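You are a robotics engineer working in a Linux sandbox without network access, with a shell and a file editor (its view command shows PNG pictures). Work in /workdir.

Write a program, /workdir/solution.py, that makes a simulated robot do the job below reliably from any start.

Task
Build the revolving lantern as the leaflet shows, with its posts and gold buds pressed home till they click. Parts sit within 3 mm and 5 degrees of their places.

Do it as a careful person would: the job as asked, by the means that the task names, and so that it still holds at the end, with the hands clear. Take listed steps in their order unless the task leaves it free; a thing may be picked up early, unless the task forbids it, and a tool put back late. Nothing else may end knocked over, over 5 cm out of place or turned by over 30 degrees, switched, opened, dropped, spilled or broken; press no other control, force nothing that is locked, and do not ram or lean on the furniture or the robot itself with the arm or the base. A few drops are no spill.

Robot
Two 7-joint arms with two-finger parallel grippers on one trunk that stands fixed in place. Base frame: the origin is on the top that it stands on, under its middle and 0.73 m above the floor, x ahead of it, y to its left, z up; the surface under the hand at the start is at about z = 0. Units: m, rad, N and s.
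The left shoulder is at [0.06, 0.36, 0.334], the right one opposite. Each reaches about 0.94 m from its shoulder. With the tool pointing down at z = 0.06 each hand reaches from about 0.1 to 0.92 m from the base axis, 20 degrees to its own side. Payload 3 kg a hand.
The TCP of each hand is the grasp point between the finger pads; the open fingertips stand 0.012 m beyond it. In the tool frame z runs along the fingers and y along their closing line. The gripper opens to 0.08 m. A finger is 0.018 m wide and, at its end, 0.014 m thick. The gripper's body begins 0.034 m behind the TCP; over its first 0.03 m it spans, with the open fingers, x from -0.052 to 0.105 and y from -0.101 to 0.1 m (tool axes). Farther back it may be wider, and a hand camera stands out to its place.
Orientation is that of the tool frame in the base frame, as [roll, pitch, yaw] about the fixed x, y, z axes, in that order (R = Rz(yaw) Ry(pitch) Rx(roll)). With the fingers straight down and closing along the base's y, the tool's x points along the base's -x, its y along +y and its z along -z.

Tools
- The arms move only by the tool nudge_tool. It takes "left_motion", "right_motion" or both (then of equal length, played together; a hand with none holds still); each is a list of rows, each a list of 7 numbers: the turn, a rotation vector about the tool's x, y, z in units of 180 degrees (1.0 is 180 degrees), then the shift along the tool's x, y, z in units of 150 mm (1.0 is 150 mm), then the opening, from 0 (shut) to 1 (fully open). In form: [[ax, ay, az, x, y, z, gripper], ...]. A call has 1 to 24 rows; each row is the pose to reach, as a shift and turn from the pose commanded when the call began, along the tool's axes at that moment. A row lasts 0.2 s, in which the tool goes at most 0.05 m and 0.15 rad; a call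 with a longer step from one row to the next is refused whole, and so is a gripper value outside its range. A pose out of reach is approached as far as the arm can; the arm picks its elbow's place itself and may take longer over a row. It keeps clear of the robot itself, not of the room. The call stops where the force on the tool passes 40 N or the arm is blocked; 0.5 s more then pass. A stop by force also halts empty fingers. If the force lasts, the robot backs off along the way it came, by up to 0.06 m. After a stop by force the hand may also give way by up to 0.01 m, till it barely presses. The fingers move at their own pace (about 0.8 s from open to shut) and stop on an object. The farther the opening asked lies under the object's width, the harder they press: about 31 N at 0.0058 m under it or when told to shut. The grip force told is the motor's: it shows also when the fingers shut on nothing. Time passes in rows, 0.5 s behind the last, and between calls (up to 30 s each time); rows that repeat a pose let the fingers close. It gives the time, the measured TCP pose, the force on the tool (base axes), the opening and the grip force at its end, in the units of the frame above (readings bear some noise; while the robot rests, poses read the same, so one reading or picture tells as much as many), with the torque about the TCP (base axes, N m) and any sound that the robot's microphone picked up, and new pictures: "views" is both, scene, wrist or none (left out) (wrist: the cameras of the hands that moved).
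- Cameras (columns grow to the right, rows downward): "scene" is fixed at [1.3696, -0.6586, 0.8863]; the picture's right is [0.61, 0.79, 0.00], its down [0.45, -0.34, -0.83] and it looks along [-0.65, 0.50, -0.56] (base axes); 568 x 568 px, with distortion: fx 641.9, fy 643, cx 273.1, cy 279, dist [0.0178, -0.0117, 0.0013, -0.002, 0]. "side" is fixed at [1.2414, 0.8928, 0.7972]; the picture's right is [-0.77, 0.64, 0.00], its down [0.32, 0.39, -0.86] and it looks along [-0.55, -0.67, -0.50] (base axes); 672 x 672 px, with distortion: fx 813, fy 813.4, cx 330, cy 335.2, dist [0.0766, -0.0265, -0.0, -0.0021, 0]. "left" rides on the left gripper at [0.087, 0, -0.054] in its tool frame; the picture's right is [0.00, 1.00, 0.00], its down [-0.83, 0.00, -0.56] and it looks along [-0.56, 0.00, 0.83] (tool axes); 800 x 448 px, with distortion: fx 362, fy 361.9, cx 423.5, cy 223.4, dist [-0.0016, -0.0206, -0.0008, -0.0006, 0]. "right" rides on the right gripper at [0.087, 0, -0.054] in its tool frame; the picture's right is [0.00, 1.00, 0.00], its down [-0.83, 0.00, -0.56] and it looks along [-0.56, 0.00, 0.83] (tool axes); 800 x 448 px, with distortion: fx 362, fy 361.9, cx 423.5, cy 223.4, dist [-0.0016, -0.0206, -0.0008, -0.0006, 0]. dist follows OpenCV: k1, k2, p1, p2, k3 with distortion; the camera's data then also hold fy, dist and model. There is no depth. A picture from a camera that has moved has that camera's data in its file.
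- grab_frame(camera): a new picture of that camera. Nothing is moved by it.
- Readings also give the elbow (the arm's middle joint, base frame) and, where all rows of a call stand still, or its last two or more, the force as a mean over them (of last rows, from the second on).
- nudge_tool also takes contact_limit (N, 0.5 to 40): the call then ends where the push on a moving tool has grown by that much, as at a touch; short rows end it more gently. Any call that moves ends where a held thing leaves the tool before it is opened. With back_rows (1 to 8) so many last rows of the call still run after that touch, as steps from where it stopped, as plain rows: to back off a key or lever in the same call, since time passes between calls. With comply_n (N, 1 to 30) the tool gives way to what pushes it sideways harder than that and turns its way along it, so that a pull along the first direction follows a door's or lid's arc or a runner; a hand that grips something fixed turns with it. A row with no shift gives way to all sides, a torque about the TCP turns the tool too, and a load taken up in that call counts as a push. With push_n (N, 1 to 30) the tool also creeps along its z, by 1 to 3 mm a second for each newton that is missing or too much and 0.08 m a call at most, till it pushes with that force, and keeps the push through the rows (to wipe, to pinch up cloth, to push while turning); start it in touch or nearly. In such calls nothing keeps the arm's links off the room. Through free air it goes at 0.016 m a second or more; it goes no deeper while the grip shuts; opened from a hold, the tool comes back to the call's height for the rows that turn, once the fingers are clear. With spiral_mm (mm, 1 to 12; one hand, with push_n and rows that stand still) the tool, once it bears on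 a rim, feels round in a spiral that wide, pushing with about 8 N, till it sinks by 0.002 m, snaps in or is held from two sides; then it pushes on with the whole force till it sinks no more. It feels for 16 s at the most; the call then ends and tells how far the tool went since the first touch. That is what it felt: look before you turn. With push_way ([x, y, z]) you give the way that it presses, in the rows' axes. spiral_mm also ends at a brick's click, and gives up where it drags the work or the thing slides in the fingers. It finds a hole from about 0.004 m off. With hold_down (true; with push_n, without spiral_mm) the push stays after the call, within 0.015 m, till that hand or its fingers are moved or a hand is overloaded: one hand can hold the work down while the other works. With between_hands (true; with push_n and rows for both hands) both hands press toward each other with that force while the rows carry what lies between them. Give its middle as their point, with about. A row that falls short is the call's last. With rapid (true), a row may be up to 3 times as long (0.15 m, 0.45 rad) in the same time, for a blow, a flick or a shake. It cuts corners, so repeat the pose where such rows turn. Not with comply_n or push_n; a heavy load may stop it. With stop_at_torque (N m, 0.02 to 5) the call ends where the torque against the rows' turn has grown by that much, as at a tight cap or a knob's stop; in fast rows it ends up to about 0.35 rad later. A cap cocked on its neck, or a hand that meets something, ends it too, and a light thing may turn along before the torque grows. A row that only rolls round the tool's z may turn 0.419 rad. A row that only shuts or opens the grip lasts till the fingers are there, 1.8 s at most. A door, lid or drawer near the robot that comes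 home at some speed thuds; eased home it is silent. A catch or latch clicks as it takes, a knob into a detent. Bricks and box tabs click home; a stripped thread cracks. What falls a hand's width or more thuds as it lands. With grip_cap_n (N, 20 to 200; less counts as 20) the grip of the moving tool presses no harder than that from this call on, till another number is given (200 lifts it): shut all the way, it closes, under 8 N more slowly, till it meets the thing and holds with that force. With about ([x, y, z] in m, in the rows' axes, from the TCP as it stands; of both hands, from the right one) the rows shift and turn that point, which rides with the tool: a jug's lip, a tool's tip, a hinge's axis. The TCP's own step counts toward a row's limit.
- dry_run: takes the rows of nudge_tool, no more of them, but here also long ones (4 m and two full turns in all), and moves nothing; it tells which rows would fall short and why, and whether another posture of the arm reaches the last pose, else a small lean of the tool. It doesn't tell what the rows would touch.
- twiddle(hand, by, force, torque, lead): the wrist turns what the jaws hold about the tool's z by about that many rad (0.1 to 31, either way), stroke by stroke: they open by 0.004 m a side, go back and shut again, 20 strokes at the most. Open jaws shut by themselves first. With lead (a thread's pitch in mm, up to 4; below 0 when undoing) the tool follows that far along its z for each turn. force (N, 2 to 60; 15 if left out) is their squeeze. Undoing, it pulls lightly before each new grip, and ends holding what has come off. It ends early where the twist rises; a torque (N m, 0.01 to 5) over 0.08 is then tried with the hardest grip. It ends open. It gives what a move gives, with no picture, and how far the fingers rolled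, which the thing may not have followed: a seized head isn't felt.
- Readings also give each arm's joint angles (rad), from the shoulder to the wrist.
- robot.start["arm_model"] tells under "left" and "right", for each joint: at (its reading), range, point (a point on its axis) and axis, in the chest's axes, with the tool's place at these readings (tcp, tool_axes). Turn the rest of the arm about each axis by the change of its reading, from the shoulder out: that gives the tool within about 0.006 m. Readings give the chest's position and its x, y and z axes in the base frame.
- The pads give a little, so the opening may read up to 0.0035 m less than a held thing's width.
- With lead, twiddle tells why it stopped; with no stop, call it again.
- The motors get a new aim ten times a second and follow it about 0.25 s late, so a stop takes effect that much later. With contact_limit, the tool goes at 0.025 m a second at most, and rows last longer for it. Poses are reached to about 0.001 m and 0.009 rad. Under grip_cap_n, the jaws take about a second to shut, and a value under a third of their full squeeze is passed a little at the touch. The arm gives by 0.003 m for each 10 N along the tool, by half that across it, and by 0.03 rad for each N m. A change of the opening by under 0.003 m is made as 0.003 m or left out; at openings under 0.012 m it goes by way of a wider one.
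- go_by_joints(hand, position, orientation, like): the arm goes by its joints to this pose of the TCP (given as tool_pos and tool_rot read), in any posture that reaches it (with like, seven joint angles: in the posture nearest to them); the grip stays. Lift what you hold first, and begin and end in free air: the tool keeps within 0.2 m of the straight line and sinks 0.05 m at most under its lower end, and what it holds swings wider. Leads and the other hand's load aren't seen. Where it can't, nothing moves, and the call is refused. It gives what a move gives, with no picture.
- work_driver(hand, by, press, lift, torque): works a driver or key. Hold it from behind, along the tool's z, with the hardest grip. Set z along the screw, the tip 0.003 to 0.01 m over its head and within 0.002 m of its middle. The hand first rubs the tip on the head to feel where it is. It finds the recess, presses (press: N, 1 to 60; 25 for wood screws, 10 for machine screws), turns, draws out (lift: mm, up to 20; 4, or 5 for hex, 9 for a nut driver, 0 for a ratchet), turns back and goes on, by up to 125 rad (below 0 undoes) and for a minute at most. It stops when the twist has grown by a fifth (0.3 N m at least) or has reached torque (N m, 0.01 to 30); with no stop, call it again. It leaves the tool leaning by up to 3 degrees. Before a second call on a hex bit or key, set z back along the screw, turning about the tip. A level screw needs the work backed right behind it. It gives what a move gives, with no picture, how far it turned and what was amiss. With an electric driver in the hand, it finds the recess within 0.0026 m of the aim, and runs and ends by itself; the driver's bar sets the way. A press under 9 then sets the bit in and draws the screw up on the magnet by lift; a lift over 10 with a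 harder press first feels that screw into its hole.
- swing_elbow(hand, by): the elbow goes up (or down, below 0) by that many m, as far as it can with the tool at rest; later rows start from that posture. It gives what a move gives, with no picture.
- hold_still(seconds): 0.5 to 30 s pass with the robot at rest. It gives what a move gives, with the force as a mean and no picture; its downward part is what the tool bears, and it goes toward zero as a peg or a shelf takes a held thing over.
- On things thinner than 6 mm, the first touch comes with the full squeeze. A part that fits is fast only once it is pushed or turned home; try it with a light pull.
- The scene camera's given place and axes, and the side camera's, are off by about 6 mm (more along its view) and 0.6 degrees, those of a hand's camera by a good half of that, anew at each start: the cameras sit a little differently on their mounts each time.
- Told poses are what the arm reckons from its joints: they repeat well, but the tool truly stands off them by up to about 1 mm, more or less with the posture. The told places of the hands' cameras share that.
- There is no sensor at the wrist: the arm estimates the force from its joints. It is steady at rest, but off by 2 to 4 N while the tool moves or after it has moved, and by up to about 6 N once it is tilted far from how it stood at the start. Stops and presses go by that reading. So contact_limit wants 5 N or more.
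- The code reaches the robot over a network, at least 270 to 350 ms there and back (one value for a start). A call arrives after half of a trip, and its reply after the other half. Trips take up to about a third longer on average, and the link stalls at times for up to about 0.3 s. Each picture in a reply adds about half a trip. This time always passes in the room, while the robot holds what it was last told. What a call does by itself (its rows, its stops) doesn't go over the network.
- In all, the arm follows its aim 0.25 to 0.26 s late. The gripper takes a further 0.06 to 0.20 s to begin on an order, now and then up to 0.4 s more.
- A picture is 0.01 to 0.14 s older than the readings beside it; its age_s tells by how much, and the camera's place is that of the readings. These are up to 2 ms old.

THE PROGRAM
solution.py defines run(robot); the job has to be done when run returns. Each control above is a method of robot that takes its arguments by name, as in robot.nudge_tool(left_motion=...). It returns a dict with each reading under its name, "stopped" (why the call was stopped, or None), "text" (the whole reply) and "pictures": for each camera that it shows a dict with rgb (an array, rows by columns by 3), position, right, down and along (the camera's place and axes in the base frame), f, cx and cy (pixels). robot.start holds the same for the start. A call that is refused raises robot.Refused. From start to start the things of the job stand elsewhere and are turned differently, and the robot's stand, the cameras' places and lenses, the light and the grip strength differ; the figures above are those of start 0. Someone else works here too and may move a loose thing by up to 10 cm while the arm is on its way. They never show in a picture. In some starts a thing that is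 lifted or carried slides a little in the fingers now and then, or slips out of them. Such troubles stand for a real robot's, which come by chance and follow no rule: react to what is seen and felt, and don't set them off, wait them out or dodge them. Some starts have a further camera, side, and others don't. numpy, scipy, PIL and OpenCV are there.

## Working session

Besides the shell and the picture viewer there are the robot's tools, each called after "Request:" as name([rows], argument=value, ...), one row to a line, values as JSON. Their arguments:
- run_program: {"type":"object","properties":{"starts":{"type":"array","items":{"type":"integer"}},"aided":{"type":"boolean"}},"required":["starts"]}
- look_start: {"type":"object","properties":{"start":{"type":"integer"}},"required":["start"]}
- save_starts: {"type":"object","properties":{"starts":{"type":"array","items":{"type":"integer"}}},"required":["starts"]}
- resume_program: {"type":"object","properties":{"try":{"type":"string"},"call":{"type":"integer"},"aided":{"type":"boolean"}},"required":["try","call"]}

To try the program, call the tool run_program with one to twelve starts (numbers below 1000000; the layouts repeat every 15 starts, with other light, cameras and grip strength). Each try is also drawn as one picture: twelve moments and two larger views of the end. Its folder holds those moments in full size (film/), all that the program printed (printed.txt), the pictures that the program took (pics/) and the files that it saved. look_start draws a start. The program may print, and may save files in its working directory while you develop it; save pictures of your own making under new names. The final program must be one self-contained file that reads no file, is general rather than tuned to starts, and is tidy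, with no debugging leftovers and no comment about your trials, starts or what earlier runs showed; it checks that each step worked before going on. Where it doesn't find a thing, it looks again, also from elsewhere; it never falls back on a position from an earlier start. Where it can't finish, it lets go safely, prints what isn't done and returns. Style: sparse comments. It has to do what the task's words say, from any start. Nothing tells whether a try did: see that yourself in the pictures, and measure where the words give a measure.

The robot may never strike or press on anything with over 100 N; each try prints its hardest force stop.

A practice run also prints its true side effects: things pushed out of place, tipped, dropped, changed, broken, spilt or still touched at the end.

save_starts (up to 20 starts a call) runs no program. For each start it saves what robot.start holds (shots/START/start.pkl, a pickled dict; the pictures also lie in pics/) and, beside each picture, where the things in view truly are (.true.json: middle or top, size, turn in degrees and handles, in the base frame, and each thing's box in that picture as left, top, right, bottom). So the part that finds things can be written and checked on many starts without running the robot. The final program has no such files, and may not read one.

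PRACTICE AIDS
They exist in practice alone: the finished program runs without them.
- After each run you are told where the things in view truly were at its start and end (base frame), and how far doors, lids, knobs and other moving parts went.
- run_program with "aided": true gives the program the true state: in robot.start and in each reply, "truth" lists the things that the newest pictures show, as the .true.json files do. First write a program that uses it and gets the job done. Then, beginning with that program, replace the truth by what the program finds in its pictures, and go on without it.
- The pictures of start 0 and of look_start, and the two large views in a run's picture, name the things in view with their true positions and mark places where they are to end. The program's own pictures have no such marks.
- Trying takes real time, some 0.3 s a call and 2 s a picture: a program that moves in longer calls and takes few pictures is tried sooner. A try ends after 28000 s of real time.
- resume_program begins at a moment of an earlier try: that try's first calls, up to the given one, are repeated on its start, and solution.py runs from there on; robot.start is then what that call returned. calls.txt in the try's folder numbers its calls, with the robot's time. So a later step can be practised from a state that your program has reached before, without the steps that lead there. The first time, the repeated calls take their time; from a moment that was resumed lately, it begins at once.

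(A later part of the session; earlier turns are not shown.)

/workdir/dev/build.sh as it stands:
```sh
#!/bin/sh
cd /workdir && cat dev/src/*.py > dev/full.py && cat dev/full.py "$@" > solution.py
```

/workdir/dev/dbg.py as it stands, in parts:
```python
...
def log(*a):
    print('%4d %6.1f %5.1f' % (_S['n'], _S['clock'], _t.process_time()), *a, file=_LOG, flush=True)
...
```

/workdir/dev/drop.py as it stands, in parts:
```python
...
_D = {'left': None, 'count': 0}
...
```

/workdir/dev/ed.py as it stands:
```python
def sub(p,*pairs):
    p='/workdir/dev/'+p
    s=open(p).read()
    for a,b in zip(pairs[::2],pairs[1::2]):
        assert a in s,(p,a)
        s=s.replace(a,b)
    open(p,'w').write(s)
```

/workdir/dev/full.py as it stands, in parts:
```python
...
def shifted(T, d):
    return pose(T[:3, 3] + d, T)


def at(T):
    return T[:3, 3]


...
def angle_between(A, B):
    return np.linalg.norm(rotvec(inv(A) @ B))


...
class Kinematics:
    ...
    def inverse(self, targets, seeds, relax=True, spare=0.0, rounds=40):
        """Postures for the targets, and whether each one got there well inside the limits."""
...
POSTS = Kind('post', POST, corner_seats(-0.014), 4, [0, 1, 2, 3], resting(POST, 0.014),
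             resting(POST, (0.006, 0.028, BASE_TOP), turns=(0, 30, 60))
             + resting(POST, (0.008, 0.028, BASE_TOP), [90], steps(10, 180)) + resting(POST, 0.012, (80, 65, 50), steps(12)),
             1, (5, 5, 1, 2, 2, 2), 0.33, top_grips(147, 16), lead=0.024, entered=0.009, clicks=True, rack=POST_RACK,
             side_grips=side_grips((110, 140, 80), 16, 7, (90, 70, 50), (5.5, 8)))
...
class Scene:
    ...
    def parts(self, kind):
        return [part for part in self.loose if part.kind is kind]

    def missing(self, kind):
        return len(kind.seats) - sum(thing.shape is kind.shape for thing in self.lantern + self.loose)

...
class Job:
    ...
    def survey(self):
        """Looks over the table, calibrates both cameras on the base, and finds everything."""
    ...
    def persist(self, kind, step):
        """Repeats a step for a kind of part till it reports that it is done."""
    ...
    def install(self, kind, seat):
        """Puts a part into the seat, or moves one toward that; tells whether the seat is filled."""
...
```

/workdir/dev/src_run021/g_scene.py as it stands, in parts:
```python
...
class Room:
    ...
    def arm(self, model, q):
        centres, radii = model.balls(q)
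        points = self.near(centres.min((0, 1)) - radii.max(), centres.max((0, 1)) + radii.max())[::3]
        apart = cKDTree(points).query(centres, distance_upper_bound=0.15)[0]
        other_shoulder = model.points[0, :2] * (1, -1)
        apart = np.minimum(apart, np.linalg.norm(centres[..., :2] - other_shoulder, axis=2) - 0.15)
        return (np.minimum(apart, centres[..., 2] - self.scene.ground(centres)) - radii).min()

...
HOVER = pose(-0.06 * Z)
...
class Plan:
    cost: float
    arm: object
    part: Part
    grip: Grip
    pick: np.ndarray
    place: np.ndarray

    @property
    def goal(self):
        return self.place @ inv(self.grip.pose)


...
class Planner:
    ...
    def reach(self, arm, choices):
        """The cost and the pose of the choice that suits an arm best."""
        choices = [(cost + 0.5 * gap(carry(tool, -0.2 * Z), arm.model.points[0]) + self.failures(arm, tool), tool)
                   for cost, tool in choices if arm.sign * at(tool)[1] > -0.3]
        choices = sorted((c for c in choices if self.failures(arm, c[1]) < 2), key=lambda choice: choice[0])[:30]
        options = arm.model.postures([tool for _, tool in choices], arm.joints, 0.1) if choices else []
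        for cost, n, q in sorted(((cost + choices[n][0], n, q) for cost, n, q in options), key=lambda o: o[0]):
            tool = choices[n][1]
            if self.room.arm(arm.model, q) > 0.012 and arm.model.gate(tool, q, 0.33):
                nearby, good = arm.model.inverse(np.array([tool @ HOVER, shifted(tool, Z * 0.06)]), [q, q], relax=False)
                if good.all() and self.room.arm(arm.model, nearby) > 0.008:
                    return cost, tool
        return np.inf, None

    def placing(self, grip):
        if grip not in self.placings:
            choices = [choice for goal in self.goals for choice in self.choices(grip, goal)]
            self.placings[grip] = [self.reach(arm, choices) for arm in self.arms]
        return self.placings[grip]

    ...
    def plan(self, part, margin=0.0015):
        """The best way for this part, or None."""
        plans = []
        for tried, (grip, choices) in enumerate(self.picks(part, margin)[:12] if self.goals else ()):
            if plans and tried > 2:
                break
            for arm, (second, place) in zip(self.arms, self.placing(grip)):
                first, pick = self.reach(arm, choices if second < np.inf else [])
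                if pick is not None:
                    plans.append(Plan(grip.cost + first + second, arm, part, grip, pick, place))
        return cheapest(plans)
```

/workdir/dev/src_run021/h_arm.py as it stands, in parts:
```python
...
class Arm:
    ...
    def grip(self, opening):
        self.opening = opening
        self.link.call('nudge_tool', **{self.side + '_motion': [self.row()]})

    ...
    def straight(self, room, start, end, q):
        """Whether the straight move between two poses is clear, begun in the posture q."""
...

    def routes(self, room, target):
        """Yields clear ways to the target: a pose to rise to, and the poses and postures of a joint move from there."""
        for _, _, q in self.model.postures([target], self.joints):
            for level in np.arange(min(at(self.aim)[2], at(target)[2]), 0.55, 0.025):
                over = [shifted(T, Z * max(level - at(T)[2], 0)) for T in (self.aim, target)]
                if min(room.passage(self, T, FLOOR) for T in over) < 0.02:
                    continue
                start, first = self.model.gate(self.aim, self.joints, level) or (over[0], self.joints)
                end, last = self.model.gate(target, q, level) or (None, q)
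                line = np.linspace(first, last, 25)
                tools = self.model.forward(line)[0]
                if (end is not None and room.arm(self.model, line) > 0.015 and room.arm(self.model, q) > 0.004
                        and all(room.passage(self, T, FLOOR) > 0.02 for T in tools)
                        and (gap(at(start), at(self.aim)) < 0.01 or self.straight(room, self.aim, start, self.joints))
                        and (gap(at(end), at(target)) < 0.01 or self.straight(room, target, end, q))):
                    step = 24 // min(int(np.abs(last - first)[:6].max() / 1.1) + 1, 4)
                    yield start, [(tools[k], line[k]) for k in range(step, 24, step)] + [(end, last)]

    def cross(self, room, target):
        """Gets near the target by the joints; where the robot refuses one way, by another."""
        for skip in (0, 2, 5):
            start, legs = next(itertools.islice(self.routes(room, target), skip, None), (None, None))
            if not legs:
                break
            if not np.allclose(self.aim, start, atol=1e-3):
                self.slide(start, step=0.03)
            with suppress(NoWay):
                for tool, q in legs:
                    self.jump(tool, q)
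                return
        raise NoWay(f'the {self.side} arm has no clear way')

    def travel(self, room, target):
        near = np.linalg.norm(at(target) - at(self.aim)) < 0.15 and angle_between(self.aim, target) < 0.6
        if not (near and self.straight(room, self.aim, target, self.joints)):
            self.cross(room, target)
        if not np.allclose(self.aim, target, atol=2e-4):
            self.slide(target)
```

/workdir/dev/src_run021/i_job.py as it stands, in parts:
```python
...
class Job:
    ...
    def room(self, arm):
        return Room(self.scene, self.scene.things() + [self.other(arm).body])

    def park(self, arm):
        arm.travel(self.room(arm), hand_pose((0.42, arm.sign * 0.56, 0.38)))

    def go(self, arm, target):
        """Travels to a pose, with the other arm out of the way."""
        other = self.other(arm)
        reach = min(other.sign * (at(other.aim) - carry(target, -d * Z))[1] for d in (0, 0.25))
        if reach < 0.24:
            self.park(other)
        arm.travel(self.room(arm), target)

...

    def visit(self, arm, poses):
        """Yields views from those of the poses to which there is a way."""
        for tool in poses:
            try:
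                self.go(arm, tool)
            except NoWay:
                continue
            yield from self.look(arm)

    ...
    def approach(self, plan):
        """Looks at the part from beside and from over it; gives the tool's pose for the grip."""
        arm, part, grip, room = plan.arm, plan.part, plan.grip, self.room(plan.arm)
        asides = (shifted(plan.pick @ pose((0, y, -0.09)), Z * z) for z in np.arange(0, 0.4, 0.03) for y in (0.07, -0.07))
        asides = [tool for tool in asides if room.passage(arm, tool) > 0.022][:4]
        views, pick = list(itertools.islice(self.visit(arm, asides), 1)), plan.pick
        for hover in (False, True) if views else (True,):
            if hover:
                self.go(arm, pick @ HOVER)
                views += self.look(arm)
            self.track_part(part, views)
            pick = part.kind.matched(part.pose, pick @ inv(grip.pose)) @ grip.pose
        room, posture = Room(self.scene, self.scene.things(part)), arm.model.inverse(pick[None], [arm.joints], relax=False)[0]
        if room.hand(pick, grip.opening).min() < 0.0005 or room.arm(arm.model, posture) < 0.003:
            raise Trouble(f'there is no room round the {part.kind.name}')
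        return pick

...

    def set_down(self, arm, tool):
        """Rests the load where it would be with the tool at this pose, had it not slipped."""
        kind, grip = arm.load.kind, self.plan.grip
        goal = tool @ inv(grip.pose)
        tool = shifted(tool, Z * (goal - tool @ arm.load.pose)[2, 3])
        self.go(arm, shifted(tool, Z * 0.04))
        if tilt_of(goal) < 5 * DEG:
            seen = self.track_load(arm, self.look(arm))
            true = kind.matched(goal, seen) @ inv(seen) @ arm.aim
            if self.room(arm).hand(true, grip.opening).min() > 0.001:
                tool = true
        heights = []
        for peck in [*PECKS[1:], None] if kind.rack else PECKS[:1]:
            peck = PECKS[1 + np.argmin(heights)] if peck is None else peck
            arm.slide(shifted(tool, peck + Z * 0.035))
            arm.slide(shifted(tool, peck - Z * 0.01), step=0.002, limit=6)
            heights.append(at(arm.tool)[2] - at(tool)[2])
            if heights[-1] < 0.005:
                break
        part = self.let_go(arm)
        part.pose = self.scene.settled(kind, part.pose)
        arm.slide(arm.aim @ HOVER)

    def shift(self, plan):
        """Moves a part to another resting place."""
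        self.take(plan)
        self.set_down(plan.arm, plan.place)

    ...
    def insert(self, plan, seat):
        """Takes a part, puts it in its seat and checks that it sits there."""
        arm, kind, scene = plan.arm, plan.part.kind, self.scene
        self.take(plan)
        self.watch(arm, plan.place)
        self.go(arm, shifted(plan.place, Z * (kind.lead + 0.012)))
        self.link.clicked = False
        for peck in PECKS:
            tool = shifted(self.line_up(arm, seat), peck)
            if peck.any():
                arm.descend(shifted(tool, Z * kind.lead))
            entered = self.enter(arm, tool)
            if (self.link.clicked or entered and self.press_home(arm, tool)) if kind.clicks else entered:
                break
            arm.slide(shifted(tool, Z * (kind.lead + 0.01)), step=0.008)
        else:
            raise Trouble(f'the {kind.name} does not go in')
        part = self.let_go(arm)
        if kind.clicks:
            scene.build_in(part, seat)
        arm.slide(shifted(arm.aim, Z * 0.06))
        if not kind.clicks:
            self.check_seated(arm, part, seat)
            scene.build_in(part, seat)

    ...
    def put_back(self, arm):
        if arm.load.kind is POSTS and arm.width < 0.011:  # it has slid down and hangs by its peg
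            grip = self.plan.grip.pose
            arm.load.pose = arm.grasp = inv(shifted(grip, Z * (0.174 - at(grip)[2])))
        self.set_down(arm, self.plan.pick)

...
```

```bash
cd /workdir/dev; cat > e1.py <<'EOF'
from ed import sub
sub('src/g_scene.py',
"""    pick: np.ndarray
    place: np.ndarray

    @property
    def goal(self):
        return self.place @ inv(self.grip.pose)
""","""    pick: np.ndarray
    pick_joints: np.ndarray
    place: np.ndarray
    place_joints: np.ndarray
""",
'"""The cost and the pose of the choice that suits an arm best."""','"""The cost, pose and posture of the choice that suits an arm best."""',
"""                    return cost, tool
        return np.inf, None
""","""                    return cost, tool, q
        return np.inf, None, None
""",
"""            for arm, (second, place) in zip(self.arms, self.placing(grip)):
                first, pick = self.reach(arm, choices if second < np.inf else [])
                if pick is not None:
                    plans.append(Plan(grip.cost + first + second, arm, part, grip, pick, place))
""","""            for arm, (second, *place) in zip(self.arms, self.placing(grip)):
                first, *pick = self.reach(arm, choices if second < np.inf else [])
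                if first < np.inf:
                    plans.append(Plan(grip.cost + first + second, arm, part, grip, *pick, *place))
""")
sub('src/h_arm.py',
'''    def routes(self, room, target):
        """Yields clear ways to the target: a pose to rise to, and the poses and postures of a joint move from there."""
        for _, _, q in self.model.postures([target], self.joints):
''','''    def routes(self, room, target, postures):
        """Yields clear ways to the target: a pose to rise to, and the poses and postures of a joint move from there."""
        for q in postures + [q for _, _, q in self.model.postures([target], self.joints)]:
''',
"def cross(self, room, target):","def cross(self, room, target, postures):",
"self.routes(room, target), skip","self.routes(room, target, postures), skip",
'''    def travel(self, room, target):
        near = np.linalg.norm(at(target) - at(self.aim)) < 0.15 and angle_between(self.aim, target) < 0.6
        if not (near and self.straight(room, self.aim, target, self.joints)):
            self.cross(room, target)
''','''    def travel(self, room, target, like=None):
        """Goes to a pose, if possible in the posture that follows from a given one."""
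        near = np.linalg.norm(at(target) - at(self.aim)) < 0.15 and angle_between(self.aim, target) < 0.6
        postures = []
        if like is not None:
            (own, wanted), good = self.model.inverse(np.array([target, target]), [self.joints, like], relax=False)
            if good[1]:
                postures, near = [wanted], near and np.abs(own - wanted).max() < 0.2
        if not (near and self.straight(room, self.aim, target, self.joints)):
            self.cross(room, target, postures)
''')
sub('src/i_job.py',
"def go(self, arm, target):","def go(self, arm, target, like=None):",
"""            self.park(other)
        arm.travel(self.room(arm), target)""","""            self.park(other)
        arm.travel(self.room(arm), target, like)""",
"def visit(self, arm, poses):","def visit(self, arm, poses, like=None):",
"self.go(arm, tool)\n","self.go(arm, tool, like)\n",
"self.visit(arm, asides)","self.visit(arm, asides, plan.pick_joints)",
"self.go(arm, pick @ HOVER)","self.go(arm, pick @ HOVER, plan.pick_joints)",
"def set_down(self, arm, tool):","def set_down(self, arm, tool, like):",
"self.go(arm, shifted(tool, Z * 0.04))","self.go(arm, shifted(tool, Z * 0.04), like)",
"self.set_down(plan.arm, plan.place)","self.set_down(plan.arm, plan.place, plan.place_joints)",
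"self.go(arm, shifted(plan.place, Z * (kind.lead + 0.012)))","self.go(arm, shifted(plan.place, Z * (kind.lead + 0.012)), plan.place_joints)",
"self.set_down(arm, self.plan.pick)","self.set_down(arm, self.plan.pick, self.plan.pick_joints)")
EOF
PYTHONPATH=. python3 e1.py; grep -n "\.goal\b" src/*.py *.py | head; ./build.sh dbg.py 2>/dev/null || (cd /workdir; dev/build.sh dev/dbg.py); cat drop_stats.py; grep -H -A3 "DROP" ../runs/020*/log.txt | grep -i screen | cut -c1-200 | head -40
```

```text
t17.py:13:        print('  shift',plan.part.kind.name,show(plan),np.round(at(plan.goal)*1e3)); plan.part.pose=sc.settled(plan.part.kind,plan.goal)
t35.py:18:    def shift(plan): L.append('S '+show(plan)); plan.part.pose=sc.settled(plan.part.kind,plan.goal)
def _want(job, plan):
    k = plan.part.kind
    return {'post': k is POSTS and _D['rng'].random() < 0.8, 'screen': k in (YELLOWS, PINKS), 'other': k in (LAMPS, DRUMS)}[_D['mode']]
def _build(self):
    self.survey()
    _D['mode'] = mode = _D['rng'].choice(['post', 'screen', 'screen', 'screen', 'other'])
    log('MODE', mode)
    kinds = {'post': [POSTS], 'screen': [POSTS, LAMPS, DRUMS, YELLOWS, PINKS], 'other': [LAMPS, DRUMS]}[mode]
    if mode == 'other': kinds += [POSTS]
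    for kind in kinds:
        if mode == 'other' and kind is POSTS: _D['mode'] = 'post'
        for seat in kind.seats:
            try:
                if self.scene.parts(kind): self.install(kind, seat)
            except Trouble as t:
                self.free_hands()
                if self.clue is not None:
                    c, self.clue = self.clue, None
                    arm = self.arms[int(c[1] < 0)]
                    with suppress(Trouble):
                        self.tour(arm, [gaze(np.r_[c[:2], 0.03], 0.31, -arm.sign * yaw, 15) for yaw in (-60, 0, 60, 120, 180)])
                        seen = _S['truth']
                        log('LANDED', [(t['name'], t['centre'], t['yaw'], t.get('tilt')) for t in seen if kind.name.split()[-1] in t['name']])
    self.sweep(0, 30, 0.56, (0.06, 0.2, 0.34, 0.48))
Job.build = _build
../runs/020_start1036/log.txt: 193  382.6  36.9 DROP yellow screen [ 419.9 -158.5  366.2]
../runs/020_start1036/log.txt- 196  387.0  36.9   ! cross the yellow screen has slipped out
../runs/020_start1036/log.txt- 196  387.0  36.9   ! insert the yellow screen has slipped out
../runs/020_start1036/log.txt: 219  430.8  37.8 DROP yellow screen [ 462.4 -252.   381.8]
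../runs/020_start1036/log.txt- 222  435.0  37.8   ! cross the yellow screen has slipped out
../runs/020_start1036/log.txt: 247  483.1  38.8 DROP pink screen [475.2 -14.6 352.1]
../runs/020_start1036/log.txt- 250  487.9  38.8   ! insert the pink screen has slipped out
../runs/020_start1036/log.txt: 280  554.0  39.9 DROP pink screen [474.8 121.6 352.6]
../runs/020_start1036/log.txt- 283  558.3  39.9   ! insert the pink screen has slipped out
../runs/020_start1040/log.txt: 196  404.0  37.1 DROP yellow screen [ 417.6 -177.9  362.9]
../runs/020_start1040/log.txt- 199  408.4  37.1   ! cross the yellow screen has slipped out
../runs/020_start1040/log.txt: 222  453.5  37.9 DROP yellow screen [ 430.1 -294.4  369. ]
../runs/020_start1040/log.txt- 225  458.4  37.9   ! cross the yellow screen has slipped out
../runs/020_start1040/log.txt: 250  508.3  39.0 DROP pink screen [474.8 -12.9 353. ]
../runs/020_start1040/log.txt- 253  513.2  39.0   ! insert the pink screen has slipped out
../runs/020_start1040/log.txt: 280  573.0  40.1 DROP pink screen [ 409.6 -259.4  323.9]
../runs/020_start1040/log.txt- 283  578.0  40.1   ! cross the pink screen has slipped out
../runs/020_start1040/log.txt- 283  578.0  40.1   ! insert the pink screen has slipped out
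../runs/020_start1041/log.txt: 201  410.0  38.6 DROP yellow screen [407.4 104.4 353.8]
../runs/020_start1041/log.txt- 204  414.8  38.6   ! insert the yellow screen has slipped out
../runs/020_start1041/log.txt: 231  470.8  39.6 DROP yellow screen [ 439.5 -226.3  359.5]
../runs/020_start1041/log.txt- 234  475.7  39.6   ! cross the yellow screen has slipped out
../runs/020_start1041/log.txt- 234  475.7  39.6   ! insert the yellow screen has slipped out
../runs/020_start1041/log.txt: 261  532.4  40.6 DROP pink screen [474.7  36.1 353.5]
../runs/020_start1041/log.txt- 264  537.2  40.6   ! insert the pink screen has slipped out
../runs/020_start1042/log.txt: 199  400.1  37.9 DROP yellow screen [406.8 -47.1 353.2]
../runs/020_start1042/log.txt- 202  404.6  37.9   ! insert the yellow screen has slipped out
../runs/020_start1042/log.txt: 227  455.5  38.9 DROP yellow screen [ 467.2 -351.5  373.6]
../runs/020_start1042/log.txt- 230  460.3  38.9   ! cross the yellow screen has slipped out
../runs/020_start1042/log.txt- 230  460.3  38.9   ! insert the yellow screen has slipped out
../runs/020_start1042/log.txt: 253  502.9  39.9 DROP pink screen [ 407.6 -241.3  281.5]
../runs/020_start1042/log.txt- 256  507.7  39.9   ! cross the pink screen has slipped out
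../runs/020_start1042/log.txt- 256  507.7  39.9   ! insert the pink screen has slipped out
../runs/020_start1042/log.txt: 279  552.6  40.8 DROP pink screen [ 409.3 -379.3  273.4]
../runs/020_start1042/log.txt- 282  556.9  40.8   ! cross the pink screen has slipped out
../runs/020_start1042/log.txt- 282  556.9  40.8   ! insert the pink screen has slipped out
../runs/020_start1044/log.txt: 216  448.2  43.1 DROP yellow screen [425.8 -28.7 371.1]
../runs/020_start1044/log.txt- 219  452.8  43.1   ! cross the yellow screen has slipped out
../runs/020_start1044/log.txt- 219  452.8  43.1   ! insert the yellow screen has slipped out
../runs/020_start1044/log.txt: 245  508.1  44.1 DROP yellow screen [544.4  48.  375.3]
```

```bash
cd /workdir/dev; sed -i 's/at(plan.goal)/at(plan.place@inv(plan.grip.pose))/; s/plan\.goal/plan.place@inv(plan.grip.pose)/' t17.py t35.py; python3 - <<'EOF'
import glob,re,ast
for f in sorted(glob.glob('/workdir/runs/020*/log.txt')):
    last=None
    for l in open(f):
        if 'DROP' in l: d=l.strip()
        if 'LANDED' in l and 'screen' in l:
            last=ast.literal_eval(l.split('LANDED')[1])
            print(f.split('/')[3],d,[(n[:1],np if 0 else [round(x*1000) for x in c],y,t) for n,c,y,t in last if not (abs(c[0]-.41)<.004 and (t or 0)<3 and c[2]<.09)])
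EOF
ls ../runs/020_start1036 | head -20; cat ../runs/020_start1036/printed.txt
```

```text
020_start1036 193  382.6  36.9 DROP yellow screen [ 419.9 -158.5  366.2] [('y', [480, -153, 92], 45.0, 107), ('p', [405, -148, 86], 180.0, 7)]
020_start1036 219  430.8  37.8 DROP yellow screen [ 462.4 -252.   381.8] [('y', [636, -129, 14], 89.0, 100), ('y', [476, -184, 81], 126.0, 100), ('p', [410, -272, 86], 180.0, 7), ('p', [405, -148, 86], -180.0, 7)]
020_start1036 247  483.1  38.8 DROP pink screen [475.2 -14.6 352.1] [('y', [636, -129, 14], 89.0, 100), ('y', [438, -170, 36], 148.0, 90), ('p', [410, -272, 86], 180.0, 7), ('p', [475, -14, 110], -180.0, 0)]
020_start1036 280  554.0  39.9 DROP pink screen [474.8 121.6 352.6] [('y', [636, -129, 14], 89.0, 100), ('y', [438, -170, 36], 148.0, 90), ('p', [474, 123, 110], 0.0, 0), ('p', [475, -14, 110], -180.0, 0)]
020_start1040 196  404.0  37.1 DROP yellow screen [ 417.6 -177.9  362.9] [('y', [1670, 9, -728], -74.0, 90)]
020_start1040 222  453.5  37.9 DROP yellow screen [ 430.1 -294.4  369. ] [('y', [829, 70, -728], -164.0, 90), ('y', [1670, 9, -728], -74.0, 90)]
020_start1040 250  508.3  39.0 DROP pink screen [474.8 -12.9 353. ] [('y', [829, 70, -728], -164.0, 90), ('y', [1670, 9, -728], -74.0, 90), ('p', [475, -13, 110], 180.0, 0)]
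020_start1040 280  573.0  40.1 DROP pink screen [ 409.6 -259.4  323.9] [('y', [829, 70, -728], -164.0, 90), ('y', [1670, 9, -728], -74.0, 90), ('p', [563, -132, 30], 46.0, 90), ('p', [475, -13, 110], 180.0, 0)]
020_start1041 201  410.0  38.6 DROP yellow screen [407.4 104.4 353.8] [('y', [407, 105, 110], 90.0, 0)]
020_start1041 231  470.8  39.6 DROP yellow screen [ 439.5 -226.3  359.5] [('y', [432, -214, 102], -178.0, 14), ('y', [407, 105, 110], 90.0, 0), ('p', [410, -208, 86], 180.0, 7)]
020_start1041 261  532.4  40.6 DROP pink screen [474.7  36.1 353.5] [('y', [432, -215, 102], -178.0, 14), ('y', [456, 81, 110], 49.0, 0), ('p', [410, -208, 86], 180.0, 7), ('p', [463, -15, 110], 139.0, 0)]
020_start1041 261  532.4  40.6 DROP pink screen [474.7  36.1 353.5] [('y', [430, -210, 103], -179.0, 12), ('y', [456, 81, 110], 49.0, 0), ('p', [410, -208, 86], -180.0, 7), ('p', [463, -15, 110], 139.0, 0)]
020_start1042 199  400.1  37.9 DROP yellow screen [406.8 -47.1 353.2] [('y', [407, -46, 110], 90.0, 0)]
020_start1042 227  455.5  38.9 DROP yellow screen [ 467.2 -351.5  373.6] [('y', [550, -268, 30], 156.0, 90), ('y', [407, -46, 110], 90.0, 0), ('p', [410, -372, 86], -180.0, 7), ('p', [409, -248, 86], -180.0, 7)]
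020_start1042 253  502.9  39.9 DROP pink screen [ 407.6 -241.3  281.5] [('y', [550, -268, 30], 156.0, 90), ('y', [407, -45, 110], 90.0, 0), ('p', [410, -372, 86], -180.0, 7), ('p', [409, -201, 39], -177.0, 88)]
020_start1042 279  552.6  40.8 DROP pink screen [ 409.3 -379.3  273.4] [('y', [550, -268, 30], 156.0, 90), ('y', [407, -45, 110], 90.0, 0), ('p', [423, -459, 30], -176.0, 113), ('p', [409, -201, 39], -177.0, 88)]
020_start1044 216  448.2  43.1 DROP yellow screen [425.8 -28.7 371.1] [('y', [410, -12, 78], -140.0, 22)]
020_start1044 245  508.1  44.1 DROP yellow screen [544.4  48.  375.3] [('y', [727, -23, -728], -39.0, 90), ('y', [410, -12, 78], -140.0, 22)]
020_start1044 274  567.6  45.2 DROP pink screen [472.1  28.2 359.6] [('y', [727, -23, -728], -39.0, 90), ('y', [410, -12, 78], -140.0, 22), ('p', [1466, 115, -728], 178.0, 90)]
020_start1044 298  615.9  46.1 DROP pink screen [ 410.1 -208.9  193.5] [('y', [727, -23, -728], -39.0, 90), ('y', [410, -12, 78], -140.0, 22), ('p', [409, -208, 86], -180.0, 7), ('p', [1466, 115, -728], 178.0, 90)]
020_start1046 194  393.1  37.7 DROP yellow screen [ 409.6 -205.1  337.2] [('y', [407, -203, 86], -180.0, 7)]
020_start1046 220  444.3  38.6 DROP yellow screen [544.4 -12.4 376.1] [('y', [704, 10, 3], 137.0, 96), ('y', [407, -203, 86], -180.0, 7)]
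020_start1046 247  496.1  39.6 DROP pink screen [466.6 -36.5 363.1] [('y', [704, 10, 3], 137.0, 96), ('y', [407, -203, 86], -180.0, 7), ('p', [465, -103, 30], 178.0, 76)]
020_start1046 278  562.6  40.7 DROP pink screen [490.4  38.2 371.7] [('y', [853, -6, -724], 33.0, 90), ('y', [407, -203, 86], -180.0, 7), ('p', [910, -22, -728], 179.0, 90), ('p', [465, -103, 30], 178.0, 76)]
calls.txt
film
film.png
log.txt
look0003.pkl
look0005.pkl
look0007.pkl
look0010.pkl
look0012.pkl
look0014.pkl
look0017.pkl
look0019.pkl
look0021.pkl
look0023.pkl
look0025.pkl
look0027.pkl
look0029.pkl
look0032.pkl
look0034.pkl
look0036.pkl
The lantern is built.
```

```bash
cd /workdir/dev; cat > drop_post.py <<'EOF'
def _want(job, plan):
    return plan.part.kind is POSTS and plan.part.stands and _D['count'] < 1 and _D['rng'].random() < 0.45
def _build(self):
    self.survey()
    for seat in POSTS.seats:
        self.persist(POSTS, lambda: self.install(POSTS, seat))
        if _D['count'] and all(p.stands for p in self.scene.parts(POSTS)) and not self.scene.missing(POSTS) and all(abs(at(p.pose)[0]-.55)<.01 for p in self.scene.parts(POSTS)): break
Job.build = _build
EOF
cd ..; dev/build.sh dev/dbg.py dev/drop.py dev/drop_post.py; cd dev; timeout 500 python3 t17.py 3 2>&1 | tail -12
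```

```text
== layout 3
  shift lamp r 11.6 pick([ 404 -426] y88 l0) place(y45 l15 z24) [ 510. -405.   18.]
  shift lamp r 7.8 pick([ 471 -442] y45 l25) place(y-30 l70 z93) [535.  55.  39.]
  shift bud l 11.6 pick([601 104] y-10 l0) place(y-134 l0 z26) [601. 425.  23.]
  shift bud l 10.2 pick([550 223] y-154 l0) place(y-135 l0 z27) [561. 386.  23.]
  ins lamp l 3.6 pick([535  55] y-45 l0) place(y-90 l0 z136)
  ins bud l 5.8 pick([551 377] y45 l0) place(y105 l90 z204)
  ins bud l 5.5 pick([591 435] y-45 l0) place(y75 l90 z204)
  ins bud l 8.9 pick([603 340] y-19 l15) place(y-105 l75 z205)
  shift bud l 7.8 pick([593 266] y-139 l0) place(y-90 l90 z203) [475. 122. 189.]
  ins bud l 4.8 pick([475 122] y-90 l0) place(y-90 l0 z205)
  t 60.4
```

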